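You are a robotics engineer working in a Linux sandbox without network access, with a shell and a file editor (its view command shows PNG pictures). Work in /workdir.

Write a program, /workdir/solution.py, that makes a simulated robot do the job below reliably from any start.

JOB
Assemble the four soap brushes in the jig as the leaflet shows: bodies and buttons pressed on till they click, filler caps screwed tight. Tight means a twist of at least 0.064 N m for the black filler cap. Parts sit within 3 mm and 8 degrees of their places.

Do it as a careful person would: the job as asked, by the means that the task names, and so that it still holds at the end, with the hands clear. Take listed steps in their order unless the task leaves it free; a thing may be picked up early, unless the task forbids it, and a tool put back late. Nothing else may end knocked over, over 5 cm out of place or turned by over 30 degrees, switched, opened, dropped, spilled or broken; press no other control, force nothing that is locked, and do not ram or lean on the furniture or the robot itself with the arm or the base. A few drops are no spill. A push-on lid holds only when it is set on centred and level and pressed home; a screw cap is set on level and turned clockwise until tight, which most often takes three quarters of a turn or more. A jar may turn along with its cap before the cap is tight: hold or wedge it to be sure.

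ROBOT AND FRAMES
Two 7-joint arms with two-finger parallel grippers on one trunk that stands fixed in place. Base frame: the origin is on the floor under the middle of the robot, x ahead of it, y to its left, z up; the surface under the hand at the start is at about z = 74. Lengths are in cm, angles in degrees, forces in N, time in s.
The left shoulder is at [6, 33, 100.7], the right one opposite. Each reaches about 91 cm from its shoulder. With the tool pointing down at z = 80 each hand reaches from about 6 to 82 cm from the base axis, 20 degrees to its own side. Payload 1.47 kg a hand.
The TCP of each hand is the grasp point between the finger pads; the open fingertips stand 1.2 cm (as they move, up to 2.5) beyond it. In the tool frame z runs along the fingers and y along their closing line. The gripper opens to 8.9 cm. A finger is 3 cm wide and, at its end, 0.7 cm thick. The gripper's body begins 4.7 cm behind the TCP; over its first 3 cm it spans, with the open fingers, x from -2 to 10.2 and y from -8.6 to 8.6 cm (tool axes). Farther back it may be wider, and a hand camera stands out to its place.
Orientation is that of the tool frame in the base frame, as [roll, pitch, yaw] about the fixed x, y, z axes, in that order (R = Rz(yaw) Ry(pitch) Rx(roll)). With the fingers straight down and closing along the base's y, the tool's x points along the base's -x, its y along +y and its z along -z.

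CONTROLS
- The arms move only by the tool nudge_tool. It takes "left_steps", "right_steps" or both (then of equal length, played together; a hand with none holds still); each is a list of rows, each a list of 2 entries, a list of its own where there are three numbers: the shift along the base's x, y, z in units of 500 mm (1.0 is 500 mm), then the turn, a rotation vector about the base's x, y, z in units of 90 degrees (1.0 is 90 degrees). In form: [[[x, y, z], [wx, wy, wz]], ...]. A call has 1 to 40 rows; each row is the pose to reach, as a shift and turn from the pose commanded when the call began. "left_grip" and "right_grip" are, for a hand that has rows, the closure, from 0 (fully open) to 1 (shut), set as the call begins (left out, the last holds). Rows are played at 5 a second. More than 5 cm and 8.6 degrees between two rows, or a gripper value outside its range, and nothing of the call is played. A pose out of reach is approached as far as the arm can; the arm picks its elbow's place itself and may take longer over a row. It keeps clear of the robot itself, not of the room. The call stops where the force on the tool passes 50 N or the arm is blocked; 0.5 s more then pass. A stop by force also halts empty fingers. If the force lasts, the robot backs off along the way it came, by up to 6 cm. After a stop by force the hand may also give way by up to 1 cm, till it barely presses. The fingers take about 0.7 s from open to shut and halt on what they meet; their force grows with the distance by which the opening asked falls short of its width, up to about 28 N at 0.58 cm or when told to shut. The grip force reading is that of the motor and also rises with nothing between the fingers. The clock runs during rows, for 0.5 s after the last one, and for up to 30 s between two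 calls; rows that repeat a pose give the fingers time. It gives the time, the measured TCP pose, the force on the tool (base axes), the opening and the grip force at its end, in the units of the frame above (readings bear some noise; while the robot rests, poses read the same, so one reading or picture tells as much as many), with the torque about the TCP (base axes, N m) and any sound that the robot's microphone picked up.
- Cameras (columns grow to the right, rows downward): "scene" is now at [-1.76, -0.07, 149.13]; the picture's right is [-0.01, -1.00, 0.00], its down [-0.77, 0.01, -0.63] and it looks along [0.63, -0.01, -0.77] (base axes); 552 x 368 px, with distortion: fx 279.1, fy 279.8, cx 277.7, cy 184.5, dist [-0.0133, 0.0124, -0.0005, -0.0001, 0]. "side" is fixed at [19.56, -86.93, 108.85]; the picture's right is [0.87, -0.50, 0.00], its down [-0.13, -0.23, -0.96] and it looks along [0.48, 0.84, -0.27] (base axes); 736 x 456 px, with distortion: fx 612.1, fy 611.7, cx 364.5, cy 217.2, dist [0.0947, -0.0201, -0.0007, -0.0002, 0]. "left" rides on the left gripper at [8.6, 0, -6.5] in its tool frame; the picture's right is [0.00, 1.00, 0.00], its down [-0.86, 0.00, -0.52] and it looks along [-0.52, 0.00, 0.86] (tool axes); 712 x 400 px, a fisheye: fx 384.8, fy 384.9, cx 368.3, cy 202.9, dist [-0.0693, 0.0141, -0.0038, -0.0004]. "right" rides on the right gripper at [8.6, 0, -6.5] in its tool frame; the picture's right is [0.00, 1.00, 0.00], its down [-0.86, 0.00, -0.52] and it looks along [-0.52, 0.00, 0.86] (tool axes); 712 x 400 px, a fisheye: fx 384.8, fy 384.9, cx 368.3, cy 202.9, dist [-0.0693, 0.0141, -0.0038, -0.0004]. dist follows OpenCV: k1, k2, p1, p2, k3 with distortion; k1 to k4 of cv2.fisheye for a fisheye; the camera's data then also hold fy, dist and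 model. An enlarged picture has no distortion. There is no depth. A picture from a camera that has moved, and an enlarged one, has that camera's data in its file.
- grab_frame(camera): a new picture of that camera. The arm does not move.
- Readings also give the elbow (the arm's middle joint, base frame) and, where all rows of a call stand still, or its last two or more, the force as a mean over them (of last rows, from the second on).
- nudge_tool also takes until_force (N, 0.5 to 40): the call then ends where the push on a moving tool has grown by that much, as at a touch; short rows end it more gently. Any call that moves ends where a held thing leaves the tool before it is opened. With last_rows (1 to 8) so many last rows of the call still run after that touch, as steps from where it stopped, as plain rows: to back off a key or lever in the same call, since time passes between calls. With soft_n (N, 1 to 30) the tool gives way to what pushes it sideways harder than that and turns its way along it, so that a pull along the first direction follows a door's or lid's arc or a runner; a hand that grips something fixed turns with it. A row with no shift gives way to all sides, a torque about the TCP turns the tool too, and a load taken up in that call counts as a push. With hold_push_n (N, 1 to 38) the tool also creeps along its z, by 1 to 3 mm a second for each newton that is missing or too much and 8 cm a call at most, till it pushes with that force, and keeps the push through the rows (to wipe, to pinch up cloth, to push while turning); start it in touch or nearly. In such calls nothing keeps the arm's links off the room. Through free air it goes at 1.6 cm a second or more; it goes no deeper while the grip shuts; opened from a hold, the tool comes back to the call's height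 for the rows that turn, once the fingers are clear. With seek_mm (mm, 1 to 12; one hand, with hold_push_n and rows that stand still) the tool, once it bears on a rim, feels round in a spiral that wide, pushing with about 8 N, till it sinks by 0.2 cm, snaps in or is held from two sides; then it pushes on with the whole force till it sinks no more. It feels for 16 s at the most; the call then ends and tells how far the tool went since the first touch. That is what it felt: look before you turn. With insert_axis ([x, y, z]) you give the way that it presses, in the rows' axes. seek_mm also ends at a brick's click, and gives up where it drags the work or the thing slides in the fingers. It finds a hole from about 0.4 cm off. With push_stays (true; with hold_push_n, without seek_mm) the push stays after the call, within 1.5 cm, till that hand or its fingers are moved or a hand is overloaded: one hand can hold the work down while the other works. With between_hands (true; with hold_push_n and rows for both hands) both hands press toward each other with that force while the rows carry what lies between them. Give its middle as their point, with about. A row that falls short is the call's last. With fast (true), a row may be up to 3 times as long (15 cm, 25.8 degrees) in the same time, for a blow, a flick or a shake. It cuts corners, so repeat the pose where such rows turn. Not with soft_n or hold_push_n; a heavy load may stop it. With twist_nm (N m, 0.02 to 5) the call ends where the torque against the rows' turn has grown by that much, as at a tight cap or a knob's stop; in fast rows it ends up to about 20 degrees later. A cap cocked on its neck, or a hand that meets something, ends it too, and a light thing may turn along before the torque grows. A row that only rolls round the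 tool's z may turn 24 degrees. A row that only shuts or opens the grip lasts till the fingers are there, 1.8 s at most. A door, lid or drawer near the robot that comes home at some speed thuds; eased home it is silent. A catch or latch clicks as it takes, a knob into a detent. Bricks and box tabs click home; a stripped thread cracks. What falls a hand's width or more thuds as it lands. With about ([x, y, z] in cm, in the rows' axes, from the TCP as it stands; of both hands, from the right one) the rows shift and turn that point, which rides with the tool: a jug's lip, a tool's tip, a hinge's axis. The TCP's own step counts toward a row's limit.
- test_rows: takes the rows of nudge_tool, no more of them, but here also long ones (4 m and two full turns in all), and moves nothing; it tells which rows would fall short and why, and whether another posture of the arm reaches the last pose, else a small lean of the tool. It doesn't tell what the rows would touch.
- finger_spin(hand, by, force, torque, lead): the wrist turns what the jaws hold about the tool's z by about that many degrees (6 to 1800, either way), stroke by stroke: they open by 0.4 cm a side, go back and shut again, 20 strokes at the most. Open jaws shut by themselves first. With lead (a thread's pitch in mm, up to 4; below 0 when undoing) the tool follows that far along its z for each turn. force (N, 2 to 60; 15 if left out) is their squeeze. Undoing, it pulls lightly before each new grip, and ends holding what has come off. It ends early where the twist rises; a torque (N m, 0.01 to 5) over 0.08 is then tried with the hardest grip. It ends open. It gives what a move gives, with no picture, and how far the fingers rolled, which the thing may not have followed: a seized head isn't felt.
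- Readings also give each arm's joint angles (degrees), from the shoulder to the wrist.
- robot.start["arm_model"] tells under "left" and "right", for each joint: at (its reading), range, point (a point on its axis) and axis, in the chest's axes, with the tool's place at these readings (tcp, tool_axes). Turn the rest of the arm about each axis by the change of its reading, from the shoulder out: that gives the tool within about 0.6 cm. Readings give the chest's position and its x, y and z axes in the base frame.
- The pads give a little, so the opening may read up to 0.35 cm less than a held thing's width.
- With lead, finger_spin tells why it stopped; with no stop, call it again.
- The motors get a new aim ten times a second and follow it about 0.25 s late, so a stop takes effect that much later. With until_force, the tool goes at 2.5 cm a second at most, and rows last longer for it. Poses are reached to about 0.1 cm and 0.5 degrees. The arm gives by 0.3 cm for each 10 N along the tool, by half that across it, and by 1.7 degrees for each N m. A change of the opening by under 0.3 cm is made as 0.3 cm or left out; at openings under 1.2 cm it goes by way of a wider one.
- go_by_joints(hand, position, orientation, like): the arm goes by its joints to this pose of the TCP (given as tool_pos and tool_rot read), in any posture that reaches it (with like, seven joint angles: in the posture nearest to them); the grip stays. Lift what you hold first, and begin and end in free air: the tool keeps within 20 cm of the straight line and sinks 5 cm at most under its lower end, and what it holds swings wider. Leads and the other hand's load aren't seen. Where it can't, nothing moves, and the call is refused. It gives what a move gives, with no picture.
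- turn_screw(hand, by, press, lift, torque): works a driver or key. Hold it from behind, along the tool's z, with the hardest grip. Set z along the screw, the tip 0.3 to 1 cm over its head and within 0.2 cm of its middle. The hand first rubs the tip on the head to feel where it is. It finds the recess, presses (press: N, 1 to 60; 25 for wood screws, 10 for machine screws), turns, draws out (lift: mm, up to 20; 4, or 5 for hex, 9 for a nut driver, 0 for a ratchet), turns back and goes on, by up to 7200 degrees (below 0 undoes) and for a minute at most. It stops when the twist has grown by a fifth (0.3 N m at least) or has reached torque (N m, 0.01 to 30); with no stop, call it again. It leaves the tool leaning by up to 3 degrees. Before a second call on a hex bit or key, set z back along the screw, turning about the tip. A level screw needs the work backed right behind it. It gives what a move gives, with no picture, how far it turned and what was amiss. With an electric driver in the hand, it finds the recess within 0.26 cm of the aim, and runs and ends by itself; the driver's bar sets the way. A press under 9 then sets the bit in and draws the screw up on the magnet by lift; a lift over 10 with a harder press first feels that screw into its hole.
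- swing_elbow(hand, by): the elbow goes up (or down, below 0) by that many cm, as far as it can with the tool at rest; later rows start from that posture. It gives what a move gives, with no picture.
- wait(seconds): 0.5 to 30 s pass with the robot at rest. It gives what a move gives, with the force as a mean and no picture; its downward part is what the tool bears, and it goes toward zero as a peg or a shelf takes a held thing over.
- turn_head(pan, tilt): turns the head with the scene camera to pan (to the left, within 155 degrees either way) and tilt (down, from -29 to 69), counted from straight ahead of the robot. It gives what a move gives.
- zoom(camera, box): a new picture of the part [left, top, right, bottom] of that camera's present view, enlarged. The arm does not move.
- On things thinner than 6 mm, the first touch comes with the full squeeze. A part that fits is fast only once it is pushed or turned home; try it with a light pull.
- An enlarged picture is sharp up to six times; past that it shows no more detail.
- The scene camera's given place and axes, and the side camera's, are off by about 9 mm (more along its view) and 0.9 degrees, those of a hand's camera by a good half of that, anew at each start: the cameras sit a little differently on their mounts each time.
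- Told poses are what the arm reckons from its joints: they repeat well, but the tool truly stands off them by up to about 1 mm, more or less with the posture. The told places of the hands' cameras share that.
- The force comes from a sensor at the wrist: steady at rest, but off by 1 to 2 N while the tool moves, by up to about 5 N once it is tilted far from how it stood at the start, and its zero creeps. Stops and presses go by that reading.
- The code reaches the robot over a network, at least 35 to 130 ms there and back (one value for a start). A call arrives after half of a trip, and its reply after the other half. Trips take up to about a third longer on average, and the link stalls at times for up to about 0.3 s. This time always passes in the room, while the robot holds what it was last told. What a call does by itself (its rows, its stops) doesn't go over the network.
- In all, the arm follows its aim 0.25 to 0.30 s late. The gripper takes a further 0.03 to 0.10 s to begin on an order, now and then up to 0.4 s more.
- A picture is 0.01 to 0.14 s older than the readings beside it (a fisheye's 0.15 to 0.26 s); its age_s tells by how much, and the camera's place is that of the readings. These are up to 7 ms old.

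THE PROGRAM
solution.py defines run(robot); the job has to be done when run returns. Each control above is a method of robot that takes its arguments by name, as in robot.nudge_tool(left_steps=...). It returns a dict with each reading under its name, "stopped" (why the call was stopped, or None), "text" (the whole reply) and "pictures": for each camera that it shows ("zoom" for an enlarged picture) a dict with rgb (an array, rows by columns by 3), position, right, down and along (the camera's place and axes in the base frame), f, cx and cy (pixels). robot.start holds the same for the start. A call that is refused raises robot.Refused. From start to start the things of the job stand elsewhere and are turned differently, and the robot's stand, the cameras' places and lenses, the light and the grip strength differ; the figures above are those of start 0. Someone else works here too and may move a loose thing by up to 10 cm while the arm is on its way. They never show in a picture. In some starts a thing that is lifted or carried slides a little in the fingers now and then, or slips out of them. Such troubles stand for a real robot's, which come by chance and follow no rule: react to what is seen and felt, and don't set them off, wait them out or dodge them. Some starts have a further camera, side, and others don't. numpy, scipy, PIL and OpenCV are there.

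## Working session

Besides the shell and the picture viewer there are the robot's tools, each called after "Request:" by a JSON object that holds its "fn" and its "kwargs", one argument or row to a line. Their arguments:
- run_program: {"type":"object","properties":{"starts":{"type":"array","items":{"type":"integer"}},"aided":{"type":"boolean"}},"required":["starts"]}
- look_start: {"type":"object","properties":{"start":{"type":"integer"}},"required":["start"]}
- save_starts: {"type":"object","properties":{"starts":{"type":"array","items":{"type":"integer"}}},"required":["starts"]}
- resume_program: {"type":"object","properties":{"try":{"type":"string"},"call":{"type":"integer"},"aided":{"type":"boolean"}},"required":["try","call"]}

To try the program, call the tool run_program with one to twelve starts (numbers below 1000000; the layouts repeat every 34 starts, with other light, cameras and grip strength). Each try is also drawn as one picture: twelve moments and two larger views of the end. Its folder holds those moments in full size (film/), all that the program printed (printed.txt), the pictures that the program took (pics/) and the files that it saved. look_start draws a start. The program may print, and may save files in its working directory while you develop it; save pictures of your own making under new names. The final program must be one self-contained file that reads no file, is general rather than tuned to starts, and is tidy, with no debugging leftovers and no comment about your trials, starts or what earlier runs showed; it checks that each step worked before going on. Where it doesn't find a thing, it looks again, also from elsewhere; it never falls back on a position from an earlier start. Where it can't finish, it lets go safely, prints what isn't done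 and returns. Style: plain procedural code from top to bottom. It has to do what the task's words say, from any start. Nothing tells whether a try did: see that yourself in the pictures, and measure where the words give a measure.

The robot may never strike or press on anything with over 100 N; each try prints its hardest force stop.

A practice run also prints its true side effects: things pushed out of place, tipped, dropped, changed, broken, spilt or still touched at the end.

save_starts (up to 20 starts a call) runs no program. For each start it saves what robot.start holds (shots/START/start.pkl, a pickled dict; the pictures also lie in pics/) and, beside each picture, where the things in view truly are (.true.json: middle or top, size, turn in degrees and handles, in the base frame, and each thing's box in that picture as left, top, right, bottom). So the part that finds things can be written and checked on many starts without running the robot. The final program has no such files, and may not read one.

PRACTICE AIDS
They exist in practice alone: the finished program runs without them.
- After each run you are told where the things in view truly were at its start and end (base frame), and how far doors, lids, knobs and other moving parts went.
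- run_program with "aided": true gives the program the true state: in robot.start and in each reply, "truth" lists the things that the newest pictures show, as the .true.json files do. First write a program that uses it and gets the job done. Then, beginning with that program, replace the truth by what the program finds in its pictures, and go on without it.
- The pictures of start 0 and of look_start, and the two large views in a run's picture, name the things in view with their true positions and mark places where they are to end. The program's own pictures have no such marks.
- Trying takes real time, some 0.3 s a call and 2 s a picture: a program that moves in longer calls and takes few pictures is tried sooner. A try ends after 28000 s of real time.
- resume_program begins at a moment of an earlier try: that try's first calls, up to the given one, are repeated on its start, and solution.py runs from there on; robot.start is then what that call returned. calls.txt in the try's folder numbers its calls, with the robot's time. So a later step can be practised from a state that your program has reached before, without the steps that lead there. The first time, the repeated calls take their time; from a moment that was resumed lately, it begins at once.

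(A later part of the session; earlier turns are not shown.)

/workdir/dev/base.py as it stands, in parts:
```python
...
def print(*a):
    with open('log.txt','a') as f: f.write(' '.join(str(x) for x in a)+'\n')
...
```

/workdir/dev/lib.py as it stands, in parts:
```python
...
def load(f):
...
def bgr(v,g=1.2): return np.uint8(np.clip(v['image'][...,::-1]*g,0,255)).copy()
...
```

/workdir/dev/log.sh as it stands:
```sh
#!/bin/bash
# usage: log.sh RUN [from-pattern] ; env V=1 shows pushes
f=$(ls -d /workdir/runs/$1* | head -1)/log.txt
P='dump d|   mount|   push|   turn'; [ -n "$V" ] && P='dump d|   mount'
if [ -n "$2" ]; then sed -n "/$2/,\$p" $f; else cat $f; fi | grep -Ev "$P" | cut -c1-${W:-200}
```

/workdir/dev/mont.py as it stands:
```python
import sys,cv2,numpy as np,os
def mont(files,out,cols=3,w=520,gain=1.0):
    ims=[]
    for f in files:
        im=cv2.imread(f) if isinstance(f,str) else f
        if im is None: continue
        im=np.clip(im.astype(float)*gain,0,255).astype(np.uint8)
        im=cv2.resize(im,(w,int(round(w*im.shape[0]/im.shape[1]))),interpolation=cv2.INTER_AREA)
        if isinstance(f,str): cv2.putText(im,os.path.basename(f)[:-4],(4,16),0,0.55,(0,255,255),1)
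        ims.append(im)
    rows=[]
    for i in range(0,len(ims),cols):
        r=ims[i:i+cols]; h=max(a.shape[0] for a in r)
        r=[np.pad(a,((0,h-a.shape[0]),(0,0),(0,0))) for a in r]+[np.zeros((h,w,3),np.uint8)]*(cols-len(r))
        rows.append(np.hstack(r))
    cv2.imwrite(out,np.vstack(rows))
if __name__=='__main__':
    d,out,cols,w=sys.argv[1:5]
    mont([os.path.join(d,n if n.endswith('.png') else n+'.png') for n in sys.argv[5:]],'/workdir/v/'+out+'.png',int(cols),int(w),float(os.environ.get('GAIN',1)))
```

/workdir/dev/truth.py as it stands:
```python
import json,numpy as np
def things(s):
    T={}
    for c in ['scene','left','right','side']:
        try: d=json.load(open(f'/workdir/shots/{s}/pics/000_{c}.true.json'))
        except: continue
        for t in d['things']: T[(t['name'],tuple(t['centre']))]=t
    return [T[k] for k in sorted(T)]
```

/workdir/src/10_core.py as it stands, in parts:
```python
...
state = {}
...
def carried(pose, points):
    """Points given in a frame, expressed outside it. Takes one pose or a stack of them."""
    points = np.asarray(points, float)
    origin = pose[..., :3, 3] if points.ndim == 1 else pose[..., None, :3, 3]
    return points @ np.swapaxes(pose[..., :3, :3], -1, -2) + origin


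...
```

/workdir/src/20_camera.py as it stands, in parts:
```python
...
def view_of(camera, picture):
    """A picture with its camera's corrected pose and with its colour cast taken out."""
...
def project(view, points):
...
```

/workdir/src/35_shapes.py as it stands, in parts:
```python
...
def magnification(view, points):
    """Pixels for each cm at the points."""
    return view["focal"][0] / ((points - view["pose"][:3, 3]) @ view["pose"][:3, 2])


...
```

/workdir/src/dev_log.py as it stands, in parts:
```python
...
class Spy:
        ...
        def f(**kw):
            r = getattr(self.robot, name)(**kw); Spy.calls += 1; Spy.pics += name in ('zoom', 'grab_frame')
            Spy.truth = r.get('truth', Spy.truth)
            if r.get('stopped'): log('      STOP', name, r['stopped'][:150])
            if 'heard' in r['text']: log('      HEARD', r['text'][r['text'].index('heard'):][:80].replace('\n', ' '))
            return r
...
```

```bash
cd /workdir; dev/log.sh 013_start4 "CHECKPOINT body0" | head -150; grep mount runs/013_start4/log.txt | awk 'NR%6==0' | cut -c1-100
```

```text
 356.6 #216 CHECKPOINT body0 call 216 real 495 pics 71
 356.6 #216 PLAN body 0 left cost 0.95 True [61.29 45.69 75.86] tool 0.00 point [0.  0.  1.2] in tool [0.   0.   1.89]
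 360.4 #218 hover body left [56.02 45.72 74.85] tilt 0.0 dir -174 yaw -0.2 moved [ 0.04  0.   -0.01] share 0.45 | err [ 0.07  0.   -0.04] true tilt 0 yaw 0.0
 363.4 #221 survey [('pad', 0), ('body', 4), ('plunger', 14), ('button', 4), ('cap', 8)]
 370.2 #225 locate body green left [61.29 45.69 75.86] 1.70 -> [56.03 45.77 74.87] tilt 0.2 dir 157 yaw -0.2 share 0.85 | err [ 0.07  0.05 -0.01] true tilt 0 yaw 0.0
 370.2 #225 PLAN body 0 left cost 0.55 True [61.32 45.75 75.86] tool 0.00 point [0.  0.  1.2] in tool [0.   0.   1.89]
 377.0 #227 hover body left [56.03 45.73 74.85] tilt 0.0 dir 163 yaw -0.3 moved [ 0.01 -0.05 -0.01] share 0.45 | err [ 0.08  0.   -0.04] true tilt 0 yaw 0.0
 380.0 #230 survey [('pad', 0), ('body', 4), ('plunger', 11), ('button', 4), ('cap', 8)]
 386.8 #234 locate body green left [61.32 45.75 75.86] 1.70 -> [56.03 45.78 74.91] tilt 0.2 dir -180 yaw -0.3 share 0.84 | err [0.07 0.06 0.04] true tilt 0 yaw 0.0
 396.8 #238 locate body yellow left [61.32 39.76 75.86] 1.70 -> [57.22 37.9  74.74] tilt 4.2 dir 102 yaw -0.5 share 0.28 | err [ 1.25  4.26 -0.08] true tilt 0 yaw 0.0
 411.0 #240 locate body yellow left [61.32 39.76 75.86] 1.70 -> [57.95 37.91 74.87] tilt 0.5 dir -83 yaw 0.3 share 0.35 | err [ 2.    4.22 -0.04] true tilt 0 yaw 0.0
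 431.3 #244 locate body yellow left [64.56 37.77 75.86] 1.70 -> [59.29 37.95 74.88] tilt 1.2 dir -86 yaw 0.4 share 0.88 | err [ 3.34  4.26 -0.03] true tilt 0 yaw 0.0
 431.3 #244 PLAN body 0 left cost 0.55 True [61.33 45.76 75.86] tool 0.00 point [0.  0.  1.2] in tool [0.   0.   1.89]
 438.7 #246 hover body left [56.03 45.73 74.85] tilt 0.0 dir 176 yaw -0.2 moved [ 0.01 -0.05 -0.01] share 0.46 | err [ 0.08  0.01 -0.04] true tilt 0 yaw 0.0
 441.8 #249 survey [('pad', 0), ('body', 4), ('plunger', 13), ('button', 4), ('cap', 8)]
 448.7 #253 locate body green left [61.33 45.76 75.86] 1.70 -> [56.02 45.78 74.91] tilt 0.1 dir 172 yaw -0.2 share 0.84 | err [0.07 0.06 0.03] true tilt 0 yaw 0.0
 448.7 #253 PLAN body 0 left cost 0.55 True [61.32 45.76 75.86] tool 0.00 point [0.  0.  1.2] in tool [0.   0.   1.89]
 455.4 #255 hover body left [56.05 45.72 74.85] tilt 0.0 dir 168 yaw -0.3 moved [ 0.03 -0.05 -0.01] share 0.46 | err [ 0.1  -0.   -0.04] true tilt 0 yaw 0.0
 458.4 #258 survey [('pad', 0), ('body', 4), ('plunger', 12), ('button', 4), ('cap', 8)]
 465.4 #262 locate body green left [61.32 45.76 75.86] 1.70 -> [56.03 45.78 74.91] tilt 0.2 dir 179 yaw -0.2 share 0.84 | err [0.08 0.06 0.03] true tilt 0 yaw 0.0
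 465.4 #262 PLAN body 0 left cost 0.55 True [61.33 45.76 75.86] tool 0.00 point [0.  0.  1.2] in tool [0.   0.   1.89]
 472.1 #264 hover body left [55.97 45.66 74.86] tilt 0.0 dir 9 yaw -0.3 moved [-0.06 -0.12 -0.  ] share 0.46 | err [ 0.02 -0.07 -0.04] true tilt 0 yaw 0.0
 475.1 #267 survey [('pad', 0), ('body', 4), ('plunger', 11), ('button', 4), ('cap', 8)]
 482.1 #271 locate body green left [61.33 45.76 75.86] 1.70 -> [56.05 45.74 74.93] tilt 0.1 dir 142 yaw -0.3 share 0.84 | err [0.1  0.02 0.04] true tilt 0 yaw 0.0
 482.1 #271 PLAN body 0 left cost 0.55 True [61.35 45.72 75.86] tool 0.00 point [0.  0.  1.2] in tool [0.   0.   1.89]
 488.7 #273 hover body left [56.05 45.73 74.85] tilt 0.0 dir -175 yaw -0.3 moved [-0.   -0.01 -0.01] share 0.45 | err [ 0.09  0.01 -0.04] true tilt 0 yaw 0.0
 491.8 #276 survey [('pad', 0), ('body', 4), ('plunger', 11), ('button', 4), ('cap', 8)]
 498.8 #280 locate body green left [61.35 45.72 75.86] 1.70 -> [56.02 45.78 74.89] tilt 0.1 dir -142 yaw -0.2 share 0.85 | err [ 0.07  0.06 -0.  ] true tilt 0 yaw 0.0
 498.8 #280 PLAN body 0 left cost 0.55 True [61.32 45.76 75.86] tool 0.00 point [0.  0.  1.2] in tool [0.   0.   1.89]
 505.4 #282 hover body left [56.11 45.74 74.85] tilt 0.0 dir -178 yaw -0.3 moved [ 0.09 -0.04 -0.01] share 0.46 | err [ 0.16  0.01 -0.04] true tilt 0 yaw 0.0
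 508.4 #285 survey [('pad', 0), ('body', 4), ('plunger', 10), ('button', 4), ('cap', 8)]
 515.5 #289 locate body green left [61.32 45.76 75.86] 1.70 -> [56.02 45.78 74.88] tilt 0.1 dir -118 yaw -0.2 share 0.85 | err [ 0.07  0.06 -0.01] true tilt 0 yaw 0.0
 515.5 #289 PLAN body 0 left cost 0.55 True [61.32 45.76 75.86] tool 0.00 point [0.  0.  1.2] in tool [0.   0.   1.89]
 522.2 #291 hover body left [56.06 45.73 74.85] tilt 0.1 dir 166 yaw -0.3 moved [ 0.04 -0.05 -0.01] share 0.46 | err [ 0.11  0.01 -0.05] true tilt 0 yaw 0.0
 525.3 #294 survey [('pad', 0), ('body', 4), ('plunger', 11), ('button', 4), ('cap', 8)]
 532.3 #298 locate body green left [61.32 45.76 75.86] 1.70 -> [56.02 45.77 74.86] tilt 0.2 dir 164 yaw -0.2 share 0.85 | err [ 0.07  0.05 -0.02] true tilt 0 yaw 0.0
 532.3 #298 RESULT body 0 False
 532.3 #298 CHECKPOINT body1 call 298 real 739 pics 116
 532.3 #298 PLAN body 1 left cost 3.46 True [61.32 33.74 75.86] tool 0.00 point [0.  0.  1.2] in tool [1.2  0.   2.06]
 539.3 #300 hover body left [56.06 33.75 74.85] tilt 0.1 dir -175 yaw -0.2 moved [ 0.05 -0.01 -0.02] share 0.39 | err [ 0.11  0.03 -0.05] true tilt 0 yaw 0.0
 542.5 #303 survey [('pad', 0), ('body', 4), ('plunger', 11), ('button', 4), ('cap', 8)]
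 549.9 #307 locate body blue left [61.32 33.74 75.86] 1.70 -> [56.04 33.79 74.9 ] tilt 0.6 dir -107 yaw -0.2 share 0.86 | err [0.08 0.06 0.01] true tilt 0 yaw 0.0
 549.9 #307 PLAN body 1 left cost 3.46 True [61.33 33.76 75.86] tool 0.00 point [0.  0.  1.2] in tool [1.2  0.   1.89]
 557.0 #309 hover body left [56.07 33.72 74.85] tilt 0.1 dir -172 yaw -0.2 moved [ 0.04 -0.07 -0.01] share 0.39 | err [ 0.12 -0.   -0.05] true tilt 0 yaw 0.0
 560.2 #312 survey [('pad', 0), ('body', 4), ('plunger', 11), ('button', 4), ('cap', 8)]
 567.3 #316 locate body blue left [61.33 33.76 75.86] 1.70 -> [56.08 33.79 74.93] tilt 1.1 dir -104 yaw -0.2 share 0.84 | err [0.12 0.05 0.06] true tilt 0 yaw 0.0
 567.3 #316 PLAN body 1 left cost 3.46 True [61.37 33.75 75.86] tool 0.00 point [0.  0.  1.2] in tool [1.2  0.   2.06]
 574.4 #318 hover body left [56.05 33.75 74.85] tilt 0.0 dir -165 yaw -0.2 moved [-0.02 -0.02 -0.01] share 0.39 | err [ 0.1   0.02 -0.05] true tilt 0 yaw 0.0
 577.6 #321 survey [('pad', 0), ('body', 4), ('plunger', 11), ('button', 4), ('cap', 8)]
 584.7 #325 locate body blue left [61.37 33.75 75.86] 1.70 -> [56.08 33.76 74.93] tilt 1.3 dir -105 yaw -0.2 share 0.83 | err [0.12 0.02 0.06] true tilt 0 yaw 0.0
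 584.7 #325 PLAN body 1 left cost 3.46 True [61.37 33.72 75.86] tool 0.00 point [0.  0.  1.2] in tool [1.2  0.   2.06]
 591.8 #327 hover body left [56.05 33.73 74.85] tilt 0.0 dir -167 yaw -0.3 moved [-0.03 -0.01 -0.01] share 0.39 | err [ 0.1   0.   -0.05] true tilt 0 yaw 0.0
 595.0 #330 survey [('pad', 0), ('body', 4), ('plunger', 11), ('button', 4), ('cap', 8)]
 602.0 #334 locate body blue left [61.37 33.72 75.86] 1.70 -> [56.05 33.8  74.88] tilt 0.8 dir -106 yaw -0.2 share 0.86 | err [0.09 0.06 0.  ] true tilt 0 yaw 0.0
 602.0 #334 PLAN body 1 left cost 3.46 True [61.34 33.76 75.86] tool 0.00 point [0.  0.  1.2] in tool [1.2  0.   2.06]
 609.2 #336 hover body left [56.05 33.72 74.85] tilt 0.1 dir -165 yaw -0.2 moved [ 0.01 -0.06 -0.01] share 0.38 | err [ 0.1  -0.   -0.05] true tilt 0 yaw 0.0
 612.4 #339 survey [('pad', 0), ('body', 4), ('plunger', 11), ('button', 4), ('cap', 8)]
 619.7 #343 locate body blue left [61.34 33.76 75.86] 1.70 -> [56.05 33.79 74.95] tilt 1.1 dir -109 yaw -0.3 share 0.85 | err [0.09 0.04 0.09] true tilt 0 yaw 0.0
 619.7 #343 PLAN body 1 left cost 3.46 True [61.34 33.75 75.86] tool 0.00 point [0.  0.  1.2] in tool [1.2  0.   2.06]
 626.7 #345 hover body left [56.05 33.74 74.85] tilt 0.1 dir -170 yaw -0.3 moved [ 0.   -0.03 -0.01] share 0.40 | err [ 0.1   0.01 -0.05] true tilt 0 yaw 0.0
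 630.0 #348 survey [('pad', 0), ('body', 4), ('plunger', 11), ('button', 4), ('cap', 8)]
 637.0 #352 locate body blue left [61.34 33.75 75.86] 1.70 -> [56.03 33.79 74.9 ] tilt 0.8 dir -110 yaw -0.2 share 0.86 | err [0.07 0.06 0.03] true tilt 0 yaw 0.0
 637.0 #352 PLAN body 1 left cost 3.46 True [61.32 33.76 75.86] tool 0.00 point [0.  0.  1.2] in tool [1.2  0.   2.06]
 643.9 #354 hover body left [56.06 33.73 74.85] tilt 0.1 dir -174 yaw -0.3 moved [ 0.04 -0.05 -0.01] share 0.39 | err [ 0.11  0.01 -0.05] true tilt 0 yaw 0.0
 647.2 #357 survey [('pad', 0), ('body', 4), ('plunger', 11), ('button', 4), ('cap', 8)]
 654.4 #361 locate body blue left [61.32 33.76 75.86] 1.70 -> [56.03 33.8  74.9 ] tilt 0.4 dir -109 yaw -0.2 share 0.86 | err [0.07 0.07 0.02] true tilt 0 yaw 0.0
 654.4 #361 PLAN body 1 left cost 3.46 True [61.32 33.77 75.86] tool 0.00 point [0.  0.  1.2] in tool [1.2  0.   2.06]
 661.4 #363 hover body left [56.07 33.72 74.85] tilt 0.0 dir -175 yaw -0.3 moved [ 0.04 -0.08 -0.01] share 0.40 | err [ 0.11 -0.01 -0.04] true tilt 0 yaw 0.0
 664.7 #366 survey [('pad', 0), ('body', 4), ('plunger', 11), ('button', 4), ('cap', 8)]
 672.1 #370 locate body blue left [61.32 33.77 75.86] 1.70 -> [56.03 33.82 74.88] tilt 0.8 dir -96 yaw -0.2 share 0.85 | err [ 0.08  0.09 -0.01] true tilt 0 yaw 0.0
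 672.1 #370 RESULT body 1 False
 672.1 #370 CHECKPOINT body2 call 370 real 916 pics 156
 672.1 #370 PLAN body 2 left cost 0.60 True [61.32 51.74 75.86] tool 0.00 point [0.  0.  1.2] in tool [0.   0.   1.89]
 679.5 #372 hover body left [56.05 51.76 74.85] tilt 0.0 dir 164 yaw -0.3 moved [ 0.03  0.   -0.01] share 0.46 | err [ 0.1   0.03 -0.05] true tilt 0 yaw 0.0
 682.5 #375 survey [('pad', 0), ('body', 4), ('plunger', 13), ('button', 4), ('cap', 8)]
 689.4 #379 locate body pink left [61.32 51.74 75.86] 1.70 -> [56.07 51.77 74.97] tilt 0.2 dir -163 yaw -0.2 share 0.86 | err [0.12 0.04 0.09] true tilt 0 yaw 0.0
 689.4 #379 PLAN body 2 left cost 0.60 True [61.37 51.75 75.86] tool 0.00 point [0.  0.  1.2] in tool [0.   0.   1.89]
 696.0 #381 hover body left [56.06 51.72 74.86] tilt 0.0 dir 92 yaw -0.3 moved [-0.01 -0.04 -0.01] share 0.46 | err [ 0.11 -0.   -0.04] true tilt 0 yaw 0.0
 699.0 #384 survey [('pad', 0), ('body', 4), ('plunger', 11), ('button', 4), ('cap', 8)]
 705.9 #388 locate body pink left [61.37 51.75 75.86] 1.70 -> [56.03 51.79 74.9 ] tilt 0.3 dir -118 yaw -0.2 share 0.87 | err [0.08 0.06 0.01] true tilt 0 yaw 0.0
 705.9 #388 PLAN body 2 left cost 0.60 True [61.33 51.76 75.86] tool 0.00 point [0.  0.  1.2] in tool [0.   0.   1.89]
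 712.5 #390 hover body left [56.03 51.74 74.85] tilt 0.0 dir 156 yaw -0.3 moved [-0.   -0.04 -0.01] share 0.46 | err [ 0.08  0.01 -0.04] true tilt 0 yaw 0.0
 715.5 #393 survey [('pad', 0), ('body', 4), ('plunger', 11), ('button', 4), ('cap', 8)]
 722.5 #397 locate body pink left [61.33 51.76 75.86] 1.70 -> [56.02 51.79 74.9 ] tilt 0.3 dir -125 yaw -0.2 share 0.87 | err [0.07 0.06 0.02] true tilt 0 yaw 0.0
 722.5 #397 PLAN body 2 left cost 0.60 True [61.32 51.76 75.86] tool 0.00 point [0.  0.  1.2] in tool [0.   0.   1.89]
 729.1 #399 hover body left [56.04 51.74 74.85] tilt 0.0 dir 154 yaw -0.2 moved [ 0.02 -0.05 -0.01] share 0.46 | err [ 0.09  0.02 -0.04] true tilt 0 yaw 0.0
 732.1 #402 survey [('pad', 0), ('body', 4), ('plunger', 11), ('button', 4), ('cap', 8)]
 739.1 #406 locate body pink left [61.32 51.76 75.86] 1.70 -> [56.02 51.8  74.88] tilt 0.3 dir -108 yaw -0.2 share 0.87 | err [ 0.07  0.07 -0.01] true tilt 0 yaw 0.0
 739.1 #406 PLAN body 2 left cost 0.60 True [61.32 51.77 75.86] tool 0.00 point [0.  0.  1.2] in tool [0.   0.   1.89]
 745.6 #408 hover body left [56.03 51.75 74.86] tilt 0.0 dir 143 yaw -0.2 moved [ 0.01 -0.04 -0.01] share 0.46 | err [ 0.08  0.03 -0.04] true tilt 0 yaw 0.0
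 748.7 #411 survey [('pad', 0), ('body', 4), ('plunger', 11), ('button', 4), ('cap', 7)]
 755.7 #415 locate body pink left [61.32 51.77 75.86] 1.70 -> [56.   51.79 74.85] tilt 0.3 dir -102 yaw -0.2 share 0.87 | err [ 0.05  0.06 -0.04] true tilt 0 yaw 0.0
 755.7 #415 PLAN body 2 left cost 0.60 True [61.3  51.76 75.86] tool 0.00 point [0.  0.  1.2] in tool [0.   0.   1.89]
 763.1 #417 hover body left [56.04 51.74 74.86] tilt 0.0 dir -124 yaw -0.3 moved [ 0.03 -0.05 -0.  ] share 0.46 | err [ 0.09  0.01 -0.04] true tilt 0 yaw 0.0
 766.2 #420 survey [('pad', 0), ('body', 4), ('plunger', 11), ('button', 4), ('cap', 8)]
 773.5 #424 locate body pink left [61.3  51.76 75.86] 1.70 -> [56.04 51.81 74.9 ] tilt 0.3 dir -110 yaw -0.2 share 0.87 | err [0.09 0.08 0.01] true tilt 0 yaw 0.0
 773.5 #424 PLAN body 2 left cost 0.60 True [61.34 51.78 75.86] tool 0.00 point [0.  0.  1.2] in tool [0.   0.   1.89]
 781.1 #426 hover body left [56.01 51.74 74.85] tilt 0.0 dir 162 yaw -0.3 moved [-0.02 -0.06 -0.01] share 0.46 | err [ 0.06  0.02 -0.04] true tilt 0 yaw 0.0
 784.1 #429 survey [('pad', 0), ('body', 4), ('plunger', 11), ('button', 4), ('cap', 8)]
 791.2 #433 locate body pink left [61.34 51.78 75.86] 1.70 -> [56.05 51.78 74.89] tilt 0.3 dir -131 yaw -0.2 share 0.87 | err [0.09 0.05 0.01] true tilt 0 yaw 0.0
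 791.2 #433 PLAN body 2 left cost 0.60 True [61.34 51.75 75.86] tool 0.00 point [0.  0.  1.2] in tool [0.   0.   1.89]
 798.5 #435 hover body left [56.06 51.72 74.85] tilt 0.0 dir 168 yaw -0.3 moved [ 0.01 -0.05 -0.01] share 0.46 | err [ 0.11 -0.   -0.04] true tilt 0 yaw 0.0
 801.6 #438 survey [('pad', 0), ('body', 4), ('plunger', 11), ('button', 4), ('cap', 8)]
 808.6 #442 locate body pink left [61.34 51.75 75.86] 1.70 -> [56.02 51.8  74.91] tilt 0.3 dir -114 yaw -0.2 share 0.87 | err [0.07 0.07 0.02] true tilt 0 yaw 0.0
 808.6 #442 RESULT body 2 False
 808.6 #442 CHECKPOINT body3 call 442 real 1096 pics 196
 808.6 #442 PLAN body 3 left cost 5.63 True [64.59 37.97 75.86] tool 0.00 point [4.8 0.  1.2] in tool [0.   0.   2.36]
 816.0 #444 hover body left [59.32 37.91 74.86] tilt 0.0 dir -75 yaw 0.3 moved [ 0.03 -0.02 -0.  ] share 0.83 | err [ 3.37  4.23 -0.04] true tilt 0 yaw 0.0
 817.2 #446       STOP nudge_tool stopped in row 7 (left hand): the force on the tool changed by as much as was asked; the commanded pose now lies on the row's line, as far along as th
 819.3 #446 down stopped in row 7 (left hand): the force on the tool changed by as much as was asked; the commanded pose now lies on the row's line, as far along as the tool got [0.04 0.01 0.13] [-0.6
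 824.3 #451 survey [('pad', 0), ('body', 4), ('plunger', 11), ('button', 4), ('cap', 8)]
 831.5 #455 locate body yellow left [64.59 37.97 75.86] 1.70 -> [59.31 37.95 74.9 ] tilt 1.3 dir -89 yaw 0.3 share 0.88 | err [ 3.36  4.25 -0.  ] true tilt 0 yaw 0.0
 831.5 #455 PLAN body 3 left cost 8.82 True [64.61 37.96 75.86] tool 5.00 point [4.8 0.  1.2] in tool [-0.6   0.    2.36]
 839.4 #457 hover body left [59.32 37.94 74.87] tilt 0.1 dir -11 yaw 0.3 moved [0.01 0.01 0.01] share 0.88 | err [ 3.37  4.27 -0.03] true tilt 0 yaw 0.0
 842.6 #459 down None [0.   0.05 0.09] [-0.6 -0.5  2.3]
 843.6 #460 shut 2.72 27.7 [-1.4 -0.2  4.3]
 848.1 #463 in hand [53.97 10.21 82.2 ] tilt 0.0 dir -122 yaw -0.2 moved [-0.05  0.03 -0.18] share 0.75 | err [ -1.98 -23.51   7.3 ] true tilt 0 yaw 0.0
 848.1 #463 support [56.03  4.73 76.01] tilt 0.0 dir 7 yaw -0.2 moved [ 0.03  0.1  -0.  ] share 0.65 | err [ 0.03  0.03 -0.09] true tilt 0 yaw 0.0
 850.9 #464   above | body [61.3, 33.7, 76.3] tilt 0 yaw 0.0 | pad [56.0, 4.7, 77.4] tilt 0 yaw 0.0
 860.0 #475 peck (0, 0) height -0.02 gave way [ 0.01 -0.06]
 863.8 #479 seated? [55.98  4.68 78.25] tilt 2.1 dir 1 yaw -0.4 off [-0.05  0.01  0.04] share 0.87 | err [  0.07 -29.05   3.16] true tilt 0 yaw 0.0
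 872.0 #488       HEARD heard: snap
 872.8 #488 pressed left height -0.03 True | body [61.4, 33.7, 76.3] tilt 0 yaw 0.0
 872.8 #489       STOP nudge_tool stopped in row 5 (left hand): the held thing left the tool; the commanded pose is now the measured one
 874.1 #489 RESULT body 3 True
 878.2 #492 survey [('pad', 0), ('body', 3), ('plunger', 10), ('button', 4), ('cap', 8)]
 878.2 #492 CHECKPOINT plunger3 call 492 real 1221 pics 206
 878.2 #492 PLAN plunger 3 left cost 0.42 True [47.62 -0.83 75.16] tool 0.00 point [0.  0.  1.8] in tool [0.   0.   1.93]
 886.4 #494 hover plunger left [47.68 -0.85 73.96] tilt 0.0 dir -18 yaw 175.1 moved [ 0.06 -0.02 -0.  ] share 0.88 | err [ 0.08 -0.05 -0.04] true tilt 0 yaw 19.0
 889.6 #496 down None [-0.02 -0.03  0.01] [-0.7  0.   0.7]
 890.6 #497 shut 1.2 27.6 [-0.5 -0.1  0.7]
 894.1 #500 in hand [52.49  6.65 81.59] tilt 0.8 dir -27 yaw -30.6 moved [-0.03  0.01 -0.02] share 0.74 | err [ 0.   -0.06 -0.01] true tilt 0 yaw 23.0
 894.1 #500 support [56.03  4.61 78.21] tilt 0.0 dir 167 yaw -0.1 moved [ 0.03 -0.02 -0.  ] share 0.91 | err [ -0.02 -29.1    3.31] true tilt 0 yaw 0.0
 896.4 #501   above | plunger [56.0, 4.6, 81.7] tilt 1 yaw 23.0 | body [61.4, 33.7, 76.3] tilt 0 yaw 0.0
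 903.9 #510 peck (0, 0) height 1.13 gave way [-0.03  0.01]
 912.6 #520 seated? [56.03  4.64 79.07] tilt 0.1 dir -176 yaw -30.3 off [0.01 0.04 0.46] share 0.93 | err [-0.07  0.04 -0.13] true tilt 1 yaw 23.0
 932.5 #543 pressed left height -0.08 False | plunger [56.2, 4.4, 79.8] tilt 0 yaw 23.0
 932.5 #544       STOP nudge_tool stopped in row 6 (left hand): the held thing left the tool; the commanded pose is now the measured one
 934.1 #544 RESULT plunger 3 True
 938.0 #547 survey [('pad', 0), ('body', 3), ('plunger', 8), ('button', 4), ('cap', 7)]
 938.0 #547 CHECKPOINT button3 call 547 real 1369 pics 211
 938.0 #547 PLAN button 3 right cost 1.34 True [ 58.21 -11.59  75.51] tool 0.00 point [0.   0.   0.65] in tool [0.   0.   2.11]
 947.0 #549 hover button right [ 58.23 -11.61  74.86] tilt 0.0 dir -155 yaw 7.1 moved [ 0.02 -0.02 -0.  ] share 0.92 | err [ 0.03 -0.11  0.01] true tilt 0 yaw -131.0
 950.4 #551 down None [-0.02  0.03 -0.06] [ 0.2  0.3 -0.2]
 951.6 #552 shut 2.2 28.2 [0.2 0.2 0. ]
 955.5 #555 in hand [52.56  2.54 83.1 ] tilt 0.9 dir -163 yaw 30.0 moved [ 0.   -0.02 -0.08] share 0.79 | err [-0.05 -0.06 -0.05] true tilt 0 yaw -123.0
 955.5 #555 support [55.94  4.52 78.66] tilt 0.0 dir 45 yaw -0.0 moved [-0.05 -0.06  0.  ] share 0.89 | err [ 0.04 -0.08 -0.04] true tilt 1 yaw 23.0
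 957.1 #556   above | button [56.0, 4.6, 82.2] tilt 1 yaw -123.0 | plunger [55.9, 4.6, 79.9] tilt 1 yaw 23.0
 966.1 #567 peck (0, 0) height 0.03 gave way [0.04 0.03]
 968.6 #571       HEARD heard: snap
  86.5 #47       mount left [ 8.61 -0.08 -6.36] [0.02 0.09 0.01]
 114.8 #59       mount left [ 8.55 -0.01 -6.37] [0.06 0.08 0.04]
 143.4 #72       mount right [ 8.64  0.02 -6.45] [0.06 0.1  0.07]
 167.2 #84       mount right [ 8.61 -0.01 -6.48] [ 0.07 -0.03 -0.06]
 190.0 #96       mount right [ 8.61  0.01 -6.45] [0.03 0.07 0.04]
 213.4 #108       mount right [ 8.63 -0.02 -6.44] [ 0.03 -0.02 -0.02]
 244.4 #124       mount right [ 8.64  0.01 -6.46] [-0.06  0.06 -0.05]
 312.0 #174       mount right [ 8.61  0.01 -6.43] [ 0.    0.05 -0.03]
 367.1 #223       mount left [ 8.66 -0.07 -6.35] [-0.05 -0.01  0.03]
 396.8 #238       mount left [ 8.58 -0.04 -6.35] [0.01 0.12 0.  ]
 448.7 #253       mount left [ 8.55 -0.08 -6.35] [0.01 0.12 0.03]
 482.1 #271       mount left [ 8.59 -0.03 -6.37] [ 0.09  0.04 -0.01]
 515.5 #289       mount left [ 8.58 -0.06 -6.38] [0.09 0.12 0.02]
 549.9 #307       mount left [ 8.57 -0.05 -6.39] [0.1  0.06 0.04]
 584.7 #325       mount left [ 8.58 -0.08 -6.35] [0.03 0.12 0.01]
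 619.7 #343       mount left [ 8.55 -0.07 -6.38] [ 0.07  0.13 -0.02]
 654.4 #361       mount left [ 8.58 -0.04 -6.36] [0.09 0.02 0.02]
 689.4 #379       mount left [ 8.58 -0.07 -6.39] [0.06 0.08 0.06]
 722.5 #397       mount left [ 8.57 -0.09 -6.33] [-0.    0.09 -0.04]
 755.7 #415       mount left [ 8.59 -0.08 -6.39] [ 0.06  0.09 -0.03]
 791.2 #433       mount left [ 8.6  -0.11 -6.35] [ 0.08  0.11 -0.01]
 831.5 #455       mount left [ 8.56 -0.07 -6.39] [0.06 0.06 0.04]
 912.6 #520       mount left [ 8.63 -0.12 -6.38] [0.04 0.13 0.01]
1108.2 #676       mount left [ 8.6  -0.07 -6.35] [ 0.02  0.1  -0.  ]
```

```bash
cd /workdir; V=1 W=170 dev/log.sh 013_start4 "#501   above" | grep -v " False$" | head -30;  V=1 W=170 dev/log.sh 013_start4 "CHECKPOINT cap3" | grep -v " False$"
```

```text
 896.4 #501   above | plunger [56.0, 4.6, 81.7] tilt 1 yaw 23.0 | body [61.4, 33.7, 76.3] tilt 0 yaw 0.0
 903.9 #510 peck (0, 0) height 1.13 gave way [-0.03  0.01]
 912.6 #520 seated? [56.03  4.64 79.07] tilt 0.1 dir -176 yaw -30.3 off [0.01 0.04 0.46] share 0.93 | err [-0.07  0.04 -0.13] true tilt 1 yaw 23.0
 932.5 #543 pressed left height -0.08 False | plunger [56.2, 4.4, 79.8] tilt 0 yaw 23.0
 932.5 #544       STOP nudge_tool stopped in row 6 (left hand): the held thing left the tool; the commanded pose is now the measured one
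 934.1 #544 RESULT plunger 3 True
 938.0 #547 survey [('pad', 0), ('body', 3), ('plunger', 8), ('button', 4), ('cap', 7)]
 938.0 #547 CHECKPOINT button3 call 547 real 1369 pics 211
 938.0 #547 PLAN button 3 right cost 1.34 True [ 58.21 -11.59  75.51] tool 0.00 point [0.   0.   0.65] in tool [0.   0.   2.11]
 947.0 #549 hover button right [ 58.23 -11.61  74.86] tilt 0.0 dir -155 yaw 7.1 moved [ 0.02 -0.02 -0.  ] share 0.92 | err [ 0.03 -0.11  0.01] true tilt 0 yaw -131.0
 950.4 #551 down None [-0.02  0.03 -0.06] [ 0.2  0.3 -0.2]
 951.6 #552 shut 2.2 28.2 [0.2 0.2 0. ]
 955.5 #555 in hand [52.56  2.54 83.1 ] tilt 0.9 dir -163 yaw 30.0 moved [ 0.   -0.02 -0.08] share 0.79 | err [-0.05 -0.06 -0.05] true tilt 0 yaw -123.0
 955.5 #555 support [55.94  4.52 78.66] tilt 0.0 dir 45 yaw -0.0 moved [-0.05 -0.06  0.  ] share 0.89 | err [ 0.04 -0.08 -0.04] true tilt 1 yaw 23.0
 957.1 #556   above | button [56.0, 4.6, 82.2] tilt 1 yaw -123.0 | plunger [55.9, 4.6, 79.9] tilt 1 yaw 23.0
 966.1 #567 peck (0, 0) height 0.03 gave way [0.04 0.03]
 968.6 #571       HEARD heard: snap
 969.4 #571      push [55.98  4.63 82.9 ] [-1.8 -2.7 14.6] room 0.11 True
 973.2 #575 seated? [56.01  4.55 80.11] tilt 0.6 dir -166 yaw 30.0 off [ 0.01 -0.02 -0.1 ] share 0.94 | err [-0.   -0.15 -0.14] true tilt 0 yaw -123.0
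 973.2 #575 RESULT button 3 True
 977.7 #578 survey [('pad', 0), ('body', 3), ('plunger', 8), ('button', 3), ('cap', 7)]
 977.7 #578 CHECKPOINT cap3 call 578 real 1449 pics 216
 977.7 #578 PLAN cap 3 left cost 2.98 True [52.98 -5.04 75.56] tool 0.00 point [0.  0.  0.7] in tool [0.   0.   2.11]
 987.5 #580 hover cap left [53.03 -5.03 74.86] tilt 0.0 dir 32 yaw 4.3 moved [ 0.05  0.01 -0.  ] share 0.85 | err [ 0.03 -0.03 -0.04] true tilt 0 yaw 0.0
 990.7 #582 down None [ 0.06  0.04 -0.03] [-0.6  0.3  0.9]
 991.9 #583 shut 2.13 27.3 [-0.5  0.3  1.2]
 995.8 #586 in hand [63.37  3.53 83.16] tilt 0.3 dir -168 yaw 14.7 moved [ 0.01 -0.   -0.07] share 0.88 | err [ 0.07 -0.08 -0.14] true tilt 0 yaw 25.0
 995.8 #586 support [56.07  4.7  78.21] tilt 0.0 dir -142 yaw -0.7 moved [ 0.07  0.07 -0.  ] share 0.88 | err [  0.02 -29.07   3.31] true tilt 0 yaw 0.0
 998.0 #587   above | cap [67.3, 4.6, 82.1] tilt 0 yaw 25.0 | body [61.4, 33.7, 76.3] tilt 0 yaw 0.0
1004.5 #595 peck (0, 0) height 0.56 gave way [ 0.03 -0.01]
 977.7 #578 CHECKPOINT cap3 call 578 real 1449 pics 216
 977.7 #578 PLAN cap 3 left cost 2.98 True [52.98 -5.04 75.56] tool 0.00 point [0.  0.  0.7] in tool [0.   0.   2.11]
 987.5 #580 hover cap left [53.03 -5.03 74.86] tilt 0.0 dir 32 yaw 4.3 moved [ 0.05  0.01 -0.  ] share 0.85 | err [ 0.03 -0.03 -0.04] true tilt 0 yaw 0.0
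 990.7 #582 down None [ 0.06  0.04 -0.03] [-0.6  0.3  0.9]
 991.9 #583 shut 2.13 27.3 [-0.5  0.3  1.2]
 995.8 #586 in hand [63.37  3.53 83.16] tilt 0.3 dir -168 yaw 14.7 moved [ 0.01 -0.   -0.07] share 0.88 | err [ 0.07 -0.08 -0.14] true tilt 0 yaw 25.0
 995.8 #586 support [56.07  4.7  78.21] tilt 0.0 dir -142 yaw -0.7 moved [ 0.07  0.07 -0.  ] share 0.88 | err [  0.02 -29.07   3.31] true tilt 0 yaw 0.0
 998.0 #587   above | cap [67.3, 4.6, 82.1] tilt 0 yaw 25.0 | body [61.4, 33.7, 76.3] tilt 0 yaw 0.0
1004.5 #595 peck (0, 0) height 0.56 gave way [ 0.03 -0.01]
1004.5 #595      turn 0.00 [0.   0.   0.56] [ 1.  -0.1  4.2] twist -0.000 [ 5. -4. -1.] 2.13 0
1005.7 #596      turn 15.00 [-0.   -0.01  0.55] [-1.3  0.9  4.9] twist 0.020 [ 0. -6.  1.] 2.13 0
1006.9 #597      turn 30.00 [0.01 0.01 0.54] [ 0.4 -0.7  4.3] twist 0.030 [ -3. -12.   2.] 2.13 0
1008.2 #598      turn 45.00 [ 0.01 -0.    0.5 ] [ 0.8 -0.3  4.2] twist 0.020 [ -1. -20.   1.] 2.13 0
1009.4 #599      turn 60.00 [0.02 0.01 0.49] [-0.7 -0.8  4.3] twist 0.020 [  2. -11.   1.] 2.13 0
1010.6 #600      turn 75.00 [0.06 0.01 0.48] [-0.8 -0.9  4.2] twist 0.020 [-1. -6.  1.] 2.13 0
1018.1 #605   regrip | cap [67.4, 4.6, 81.5] tilt 0 yaw -64.0
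1018.1 #605      turn 90.00 [0.04 0.03 0.44] [-0.1 -0.1  0. ] twist 0.010 [-3. -9.  0.] 2.13 0
1019.3 #606      turn 105.00 [0.03 0.   0.39] [-0.3  0.1  1.8] twist 0.020 [ 1. -6.  1.] 2.13 0
1020.5 #607      turn 120.00 [0.04 0.02 0.38] [ 0.  -0.1  2.3] twist 0.010 [-7. -8.  0.] 2.13 0
1021.7 #608      turn 135.00 [0.05 0.02 0.37] [-0.6  0.4  4.1] twist 0.020 [-3. -7.  1.] 2.13 0
1022.9 #609      turn 150.00 [0.07 0.02 0.35] [-1.3  0.1  4.4] twist 0.020 [ -7. -10.   1.] 2.13 0
1024.2 #610      turn 165.00 [0.06 0.02 0.34] [-0.9  0.1  3.9] twist 0.020 [-4. -1.  1.] 2.13 0
1031.2 #615   regrip | cap [67.4, 4.6, 81.4] tilt 0 yaw -154.0
1031.2 #615      turn 180.00 [0.05 0.02 0.33] [0.1 0.1 0.1] twist -0.010 [-1. -9. -1.] 2.13 0
1032.4 #616      turn 195.00 [ 0.04 -0.07  0.3 ] [-0.2  0.4  1.7] twist 0.010 [ -4. -11.   1.] 2.13 0
1033.7 #617      turn 210.00 [ 0.04 -0.03  0.28] [-1.   0.1  3.9] twist 0.010 [-5. -8.  1.] 2.13 0
1034.9 #618      turn 225.00 [ 0.06 -0.03  0.27] [-0.4  0.3  4. ] twist 0.010 [-5. -5.  1.] 2.13 0
1036.1 #619      turn 240.00 [ 0.07 -0.03  0.26] [-1.1  0.   4.4] twist 0.010 [-5. -5.  1.] 2.13 0
1037.3 #620      turn 255.00 [ 0.08 -0.02  0.26] [-1.6  0.1  5.6] twist -0.001 [-3. -1.  0.] 2.13 0
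1044.4 #625   regrip | cap [67.4, 4.5, 81.3] tilt 0 yaw 116.0
1044.4 #625      turn 270.00 [ 0.13 -0.07  0.24] [-0.2 -0.2  0.1] twist 0.010 [ -5. -12.   0.] 2.13 0
1045.6 #626      turn 285.00 [ 0.15 -0.08  0.22] [-0.4 -0.3  1.6] twist 0.010 [ -4. -10.   0.] 2.13 0
1046.9 #627      turn 300.00 [ 0.14 -0.09  0.2 ] [-0.6 -1.1  3.9] twist 0.019 [-7. -4.  1.] 2.13 0
1048.1 #628      turn 315.00 [ 0.14 -0.1   0.19] [-1.1  0.5  3.8] twist 0.020 [-2. -6.  1.] 2.13 0
1049.3 #629      turn 330.00 [ 0.13 -0.1   0.18] [-0.6 -1.1  4.1] twist 0.020 [-2. -7.  1.] 2.13 0
1050.5 #630      turn 345.00 [ 0.14 -0.1   0.16] [-1.5  0.1  5.2] twist 0.019 [ 1. -4.  1.] 2.13 0
1057.6 #635   regrip | cap [67.4, 4.5, 81.3] tilt 1 yaw 26.0
1057.6 #635      turn 360.00 [ 0.15 -0.07  0.12] [0.  0.4 0.1] twist -0.010 [ -3. -11.  -1.] 2.13 0
1058.8 #636      turn 375.00 [ 0.14 -0.09  0.09] [-0.2  0.6  1.9] twist 0.000 [-7. -5.  0.] 2.13 0
1060.0 #637      turn 390.00 [ 0.15 -0.08  0.07] [-1.   0.3  4. ] twist 0.000 [-6.  0.  0.] 2.13 0
1061.2 #638      turn 405.00 [ 0.16 -0.12  0.07] [-0.9  0.5  3.7] twist 0.020 [-7. -2.  2.] 2.13 0
1062.4 #639      turn 420.00 [ 0.14 -0.12  0.05] [ 0.2 -0.7  3.5] twist -0.000 [-13.   1.   0.] 2.13 0
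1063.7 #640      turn 435.00 [ 0.15 -0.12  0.04] [-1.  -0.2  5.4] twist 0.010 [-4. -1.  1.] 2.13 0
1070.7 #645   regrip | cap [67.4, 4.5, 81.2] tilt 0 yaw -64.0
1070.7 #645      turn 450.00 [ 0.09 -0.08  0.02] [-0.5 -0.1  0.3] twist 0.000 [ -6. -10.  -1.] 2.13 0
1071.9 #646      turn 465.00 [ 0.09 -0.08  0.01] [-0.4  0.1  1.9] twist 0.010 [-5. -4.  0.] 2.13 0
1073.2 #647      turn 480.00 [ 0.1  -0.07 -0.01] [-1.3 -0.1  4.1] twist 0.010 [-2. -3.  0.] 2.13 0
1074.4 #648      turn 495.00 [ 0.1  -0.07 -0.02] [-0.9  0.3  4.2] twist 0.020 [-3. -5.  1.] 2.13 0
1075.6 #649      turn 510.00 [ 0.09 -0.07 -0.06] [-1.1  0.1  4.2] twist 0.030 [-4. -1.  2.] 2.13 0
1076.8 #650      turn 525.00 [ 0.06 -0.06 -0.06] [1.4 0.  3.2] twist 0.020 [-4. -2.  1.] 2.13 0
1083.9 #655   regrip | cap [67.4, 4.5, 81.1] tilt 0 yaw -155.0
1083.9 #655      turn 540.00 [ 0.05 -0.1  -0.08] [0.1 0.1 0.3] twist 0.010 [-1. -7.  0.] 2.13 0
1085.1 #656      turn 555.00 [ 0.05 -0.09 -0.1 ] [-0.5  0.4  2.3] twist 0.030 [-2. -6.  2.] 2.13 0
1085.9 #657      turn 559.00 [ 0.05 -0.09 -0.11] [-0.8  0.7  4. ] twist 0.010 [-4.  0.  0.] 2.13 0
1087.1 #658      turn 574.00 [ 0.06 -0.08 -0.12] [-0.7  0.1  4.3] twist 0.010 [-2. -2.  0.] 2.13 0
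1088.3 #659      turn 589.00 [ 0.07 -0.06 -0.13] [-0.7  0.4  3.7] twist 0.020 [-1. -4.  1.] 2.13 0
1089.6 #660      turn 604.00 [ 0.09 -0.04 -0.17] [-1.5  0.7  5.3] twist 0.010 [0. 1. 0.] 2.13 0
1090.8 #661      turn 619.00 [ 0.07 -0.02 -0.18] [-0.8  0.8  3.5] twist 0.020 [-1. -7.  1.] 2.13 0
1097.7 #666   regrip | cap [67.3, 4.6, 81.0] tilt 0 yaw 116.0
1097.7 #666      turn 630.00 [ 0.04 -0.02 -0.19] [ 0.1 -0.1  0. ] twist -0.000 [-1. -8. -1.] 2.13 0
1099.0 #667      turn 645.00 [ 0.08 -0.05 -0.24] [-0.3  0.1  1.9] twist 0.030 [ 0. -7.  2.] 2.13 0
1099.8 #668      turn 649.00 [ 0.09 -0.05 -0.25] [-0.9  0.2  3.7] twist 0.030 [-2. -5.  2.] 2.13 0
1100.6 #669      turn 653.00 [ 0.1  -0.05 -0.25] [-0.8  0.1  3.7] twist 0.020 [-4. -2.  1.] 2.13 0
1101.9 #670      turn 668.00 [ 0.11 -0.06 -0.27] [-1.6  0.5  4.8] twist 0.010 [ 2. -8.  0.] 2.13 0
1103.1 #671      turn 683.00 [ 0.08 -0.04 -0.28] [ 0.7 -0.8  4. ] twist 0.030 [  3. -16.   2.] 2.13 0
1104.3 #672      turn 698.00 [ 0.13 -0.05 -0.29] [-0.3 -0.9  4.4] twist 0.200 [ 0. -8. 19.] 2.13 0
1108.2 #676 seated? [67.41  4.6  80.22] tilt 0.6 dir 47 yaw 14.7 off [0.1  0.03 0.01] share 0.90 | err [ 0.01  0.01 -0.08] true tilt 0 yaw 49.0
1108.2 #676 RESULT cap 3 True
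1112.7 #677 END real 1825 pics 219
```

```bash
cd /workdir; V=1 W=120 dev/log.sh 013_start4 "#501   above" | head -42
```

```text
 896.4 #501   above | plunger [56.0, 4.6, 81.7] tilt 1 yaw 23.0 | body [61.4, 33.7, 76.3] tilt 0 yaw 0.0
 896.4 #501      push [55.99  4.58 84.23] [0. 0. 0.] room 1.25 False
 897.2 #502      push [55.99  4.57 84.13] [ 0.  -0.1  0.1] room 1.15 False
 898.0 #503      push [55.95  4.58 83.96] [-0.1 -0.2  0. ] room 0.98 False
 898.8 #504      push [55.99  4.57 83.82] [ 0.  -0.2  0.2] room 0.84 False
 899.6 #505      push [56.07  4.57 83.75] [-0.4 -0.2  0.6] room 0.77 False
 900.5 #506      push [56.09  4.55 83.72] [-0.8  0.6  3.4] room 0.74 False
 901.3 #507      push [55.98  4.61 83.58] [ 0.4 -0.9  2.4] room 0.60 False
 902.1 #508      push [55.97  4.63 83.51] [ 0.  -0.1  3.4] room 0.53 False
 902.9 #509      push [55.97  4.63 83.51] [-0.2 -0.2  3.4] room 0.53 False
 903.9 #510      push [55.97  4.62 83.51] [-0.7  0.3  4.9] room 0.53 False
 903.9 #510 peck (0, 0) height 1.13 gave way [-0.03  0.01]
 903.9 #510      push [55.97  4.62 83.51] [-0.7  0.3  4.9] room 0.53 False
 904.7 #511      push [56.02  4.57 83.37] [-0.3  0.1  5.6] room 0.39 False
 905.6 #512      push [56.02  4.56 83.27] [-2.   1.5  8.9] room 0.29 False
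 906.4 #513      push [56.02  4.58 83.09] [-0.3  0.1  8.9] room 0.11 False
 907.2 #514      push [56.04  4.58 83.06] [-2.3  0.9 10.8] room 0.08 False
 908.0 #515      push [56.02  4.56 83.04] [-1.2  0.8 10.6] room 0.06 False
 908.8 #516      push [56.06  4.57 82.92] [-1.3  0.8 10.6] room -0.06 False
 912.6 #520 seated? [56.03  4.64 79.07] tilt 0.1 dir -176 yaw -30.3 off [0.01 0.04 0.46] share 0.93 | err [-0.07  0.04 -
 914.9 #522      push [56.05  4.61 84.29] [0. 0. 0.] room 1.32 False
 915.7 #523      push [56.03  4.63 84.08] [0.1 0.1 0.1] room 1.11 False
 916.5 #524      push [56.06  4.59 84.01] [0.7 0.6 3.4] room 1.04 False
 917.9 #525      push [56.1   4.54 83.97] [-1.4  1.6  7.2] room 1.00 False
 918.7 #526      push [56.1   4.55 83.97] [-1.   1.4 10. ] room 1.00 False
 919.5 #527      push [56.11  4.52 83.73] [-1.6  1.6 11. ] room 0.76 False
 920.4 #528      push [56.11  4.54 83.52] [-1.5  1.1 10.7] room 0.55 False
 921.2 #529      push [56.1   4.52 83.44] [-0.7  1.  12.9] room 0.47 False
 922.0 #530      push [56.12  4.48 83.43] [-2.1  2.3 17. ] room 0.46 False
 922.8 #531      push [56.16  4.47 83.43] [-2.8  2.1 19.9] room 0.46 False
 923.6 #532      push [56.19  4.43 83.42] [-3.1  3.2 24.6] room 0.45 False
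 924.4 #533      push [56.19  4.39 83.41] [-4.1  3.1 27.7] room 0.44 False
 925.2 #534      push [56.19  4.38 83.4 ] [-3.7  3.1 32.1] room 0.43 False
 926.1 #535      push [56.19  4.36 83.4 ] [-5.2  4.2 35.6] room 0.43 False
 926.9 #536      push [56.19  4.36 83.39] [-4.1  3.9 38.3] room 0.42 False
 927.7 #537      push [56.19  4.37 83.39] [-3.6  2.7 37.8] room 0.42 False
 928.5 #538      push [56.19  4.37 83.39] [-4.2  3.1 39.4] room 0.42 False
 929.3 #539      push [56.18  4.37 83.39] [-2.6  2.8 39. ] room 0.42 False
 930.1 #540      push [56.18  4.38 83.39] [-2.5  2.  40. ] room 0.42 False
 930.9 #541      push [56.18  4.38 83.39] [-2.4  1.9 40.1] room 0.42 False
 931.7 #542      push [56.17  4.38 83.39] [-0.7  1.4 39.4] room 0.42 False
 932.5 #543      push [56.16  4.38 83.39] [-0.7  1.3 39.3] room 0.42 False
```

```bash
cd /workdir/dev; cat > /tmp/f.py <<'E'
import sys; sys.path.insert(0,'/workdir/dev')
from lib import *
ims=[]
for k in (0,1):
    p=pickle.load(open(f'/workdir/runs/011_start0/side{k}.pkl','rb'))
    state['mount_error']={'side':np.eye(4)}; state['white']={'side':np.ones(3,np.float32)}
    v=view_of('side',p); c=project(v,carried(p['tool'],[0,0,0.5]))
    s=10; M=np.float32([[s,0,400-s*c[0]],[0,s,400-s*c[1]]]); im=cv2.warpAffine(bgr(v,1.6),M,(800,800),flags=cv2.INTER_CUBIC)
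    print(magnification(v,p['tool'][:3,3]))
    ims.append(im)
cv2.imwrite('/workdir/v/f.png',np.hstack(ims))
E
python /tmp/f.py; ls ../runs/013_start4/*hover* | tail -6; python - <<'E'
from lib import *
fs=sorted(glob.glob('/workdir/runs/013_start4/*hover*'))
ims=[bgr(load(f)['views'][0]) for f in (fs[4],fs[-4])]
mont(ims,'/workdir/v/h.png',2,800)
E
```

```text
6.44134249308863
6.438306685818556
../runs/013_start4/d132_hover.pkl
../runs/013_start4/d136_hover.pkl
../runs/013_start4/d140_hover.pkl
../runs/013_start4/d145_hover.pkl
../runs/013_start4/d150_hover.pkl
../runs/013_start4/d155_hover.pkl
```

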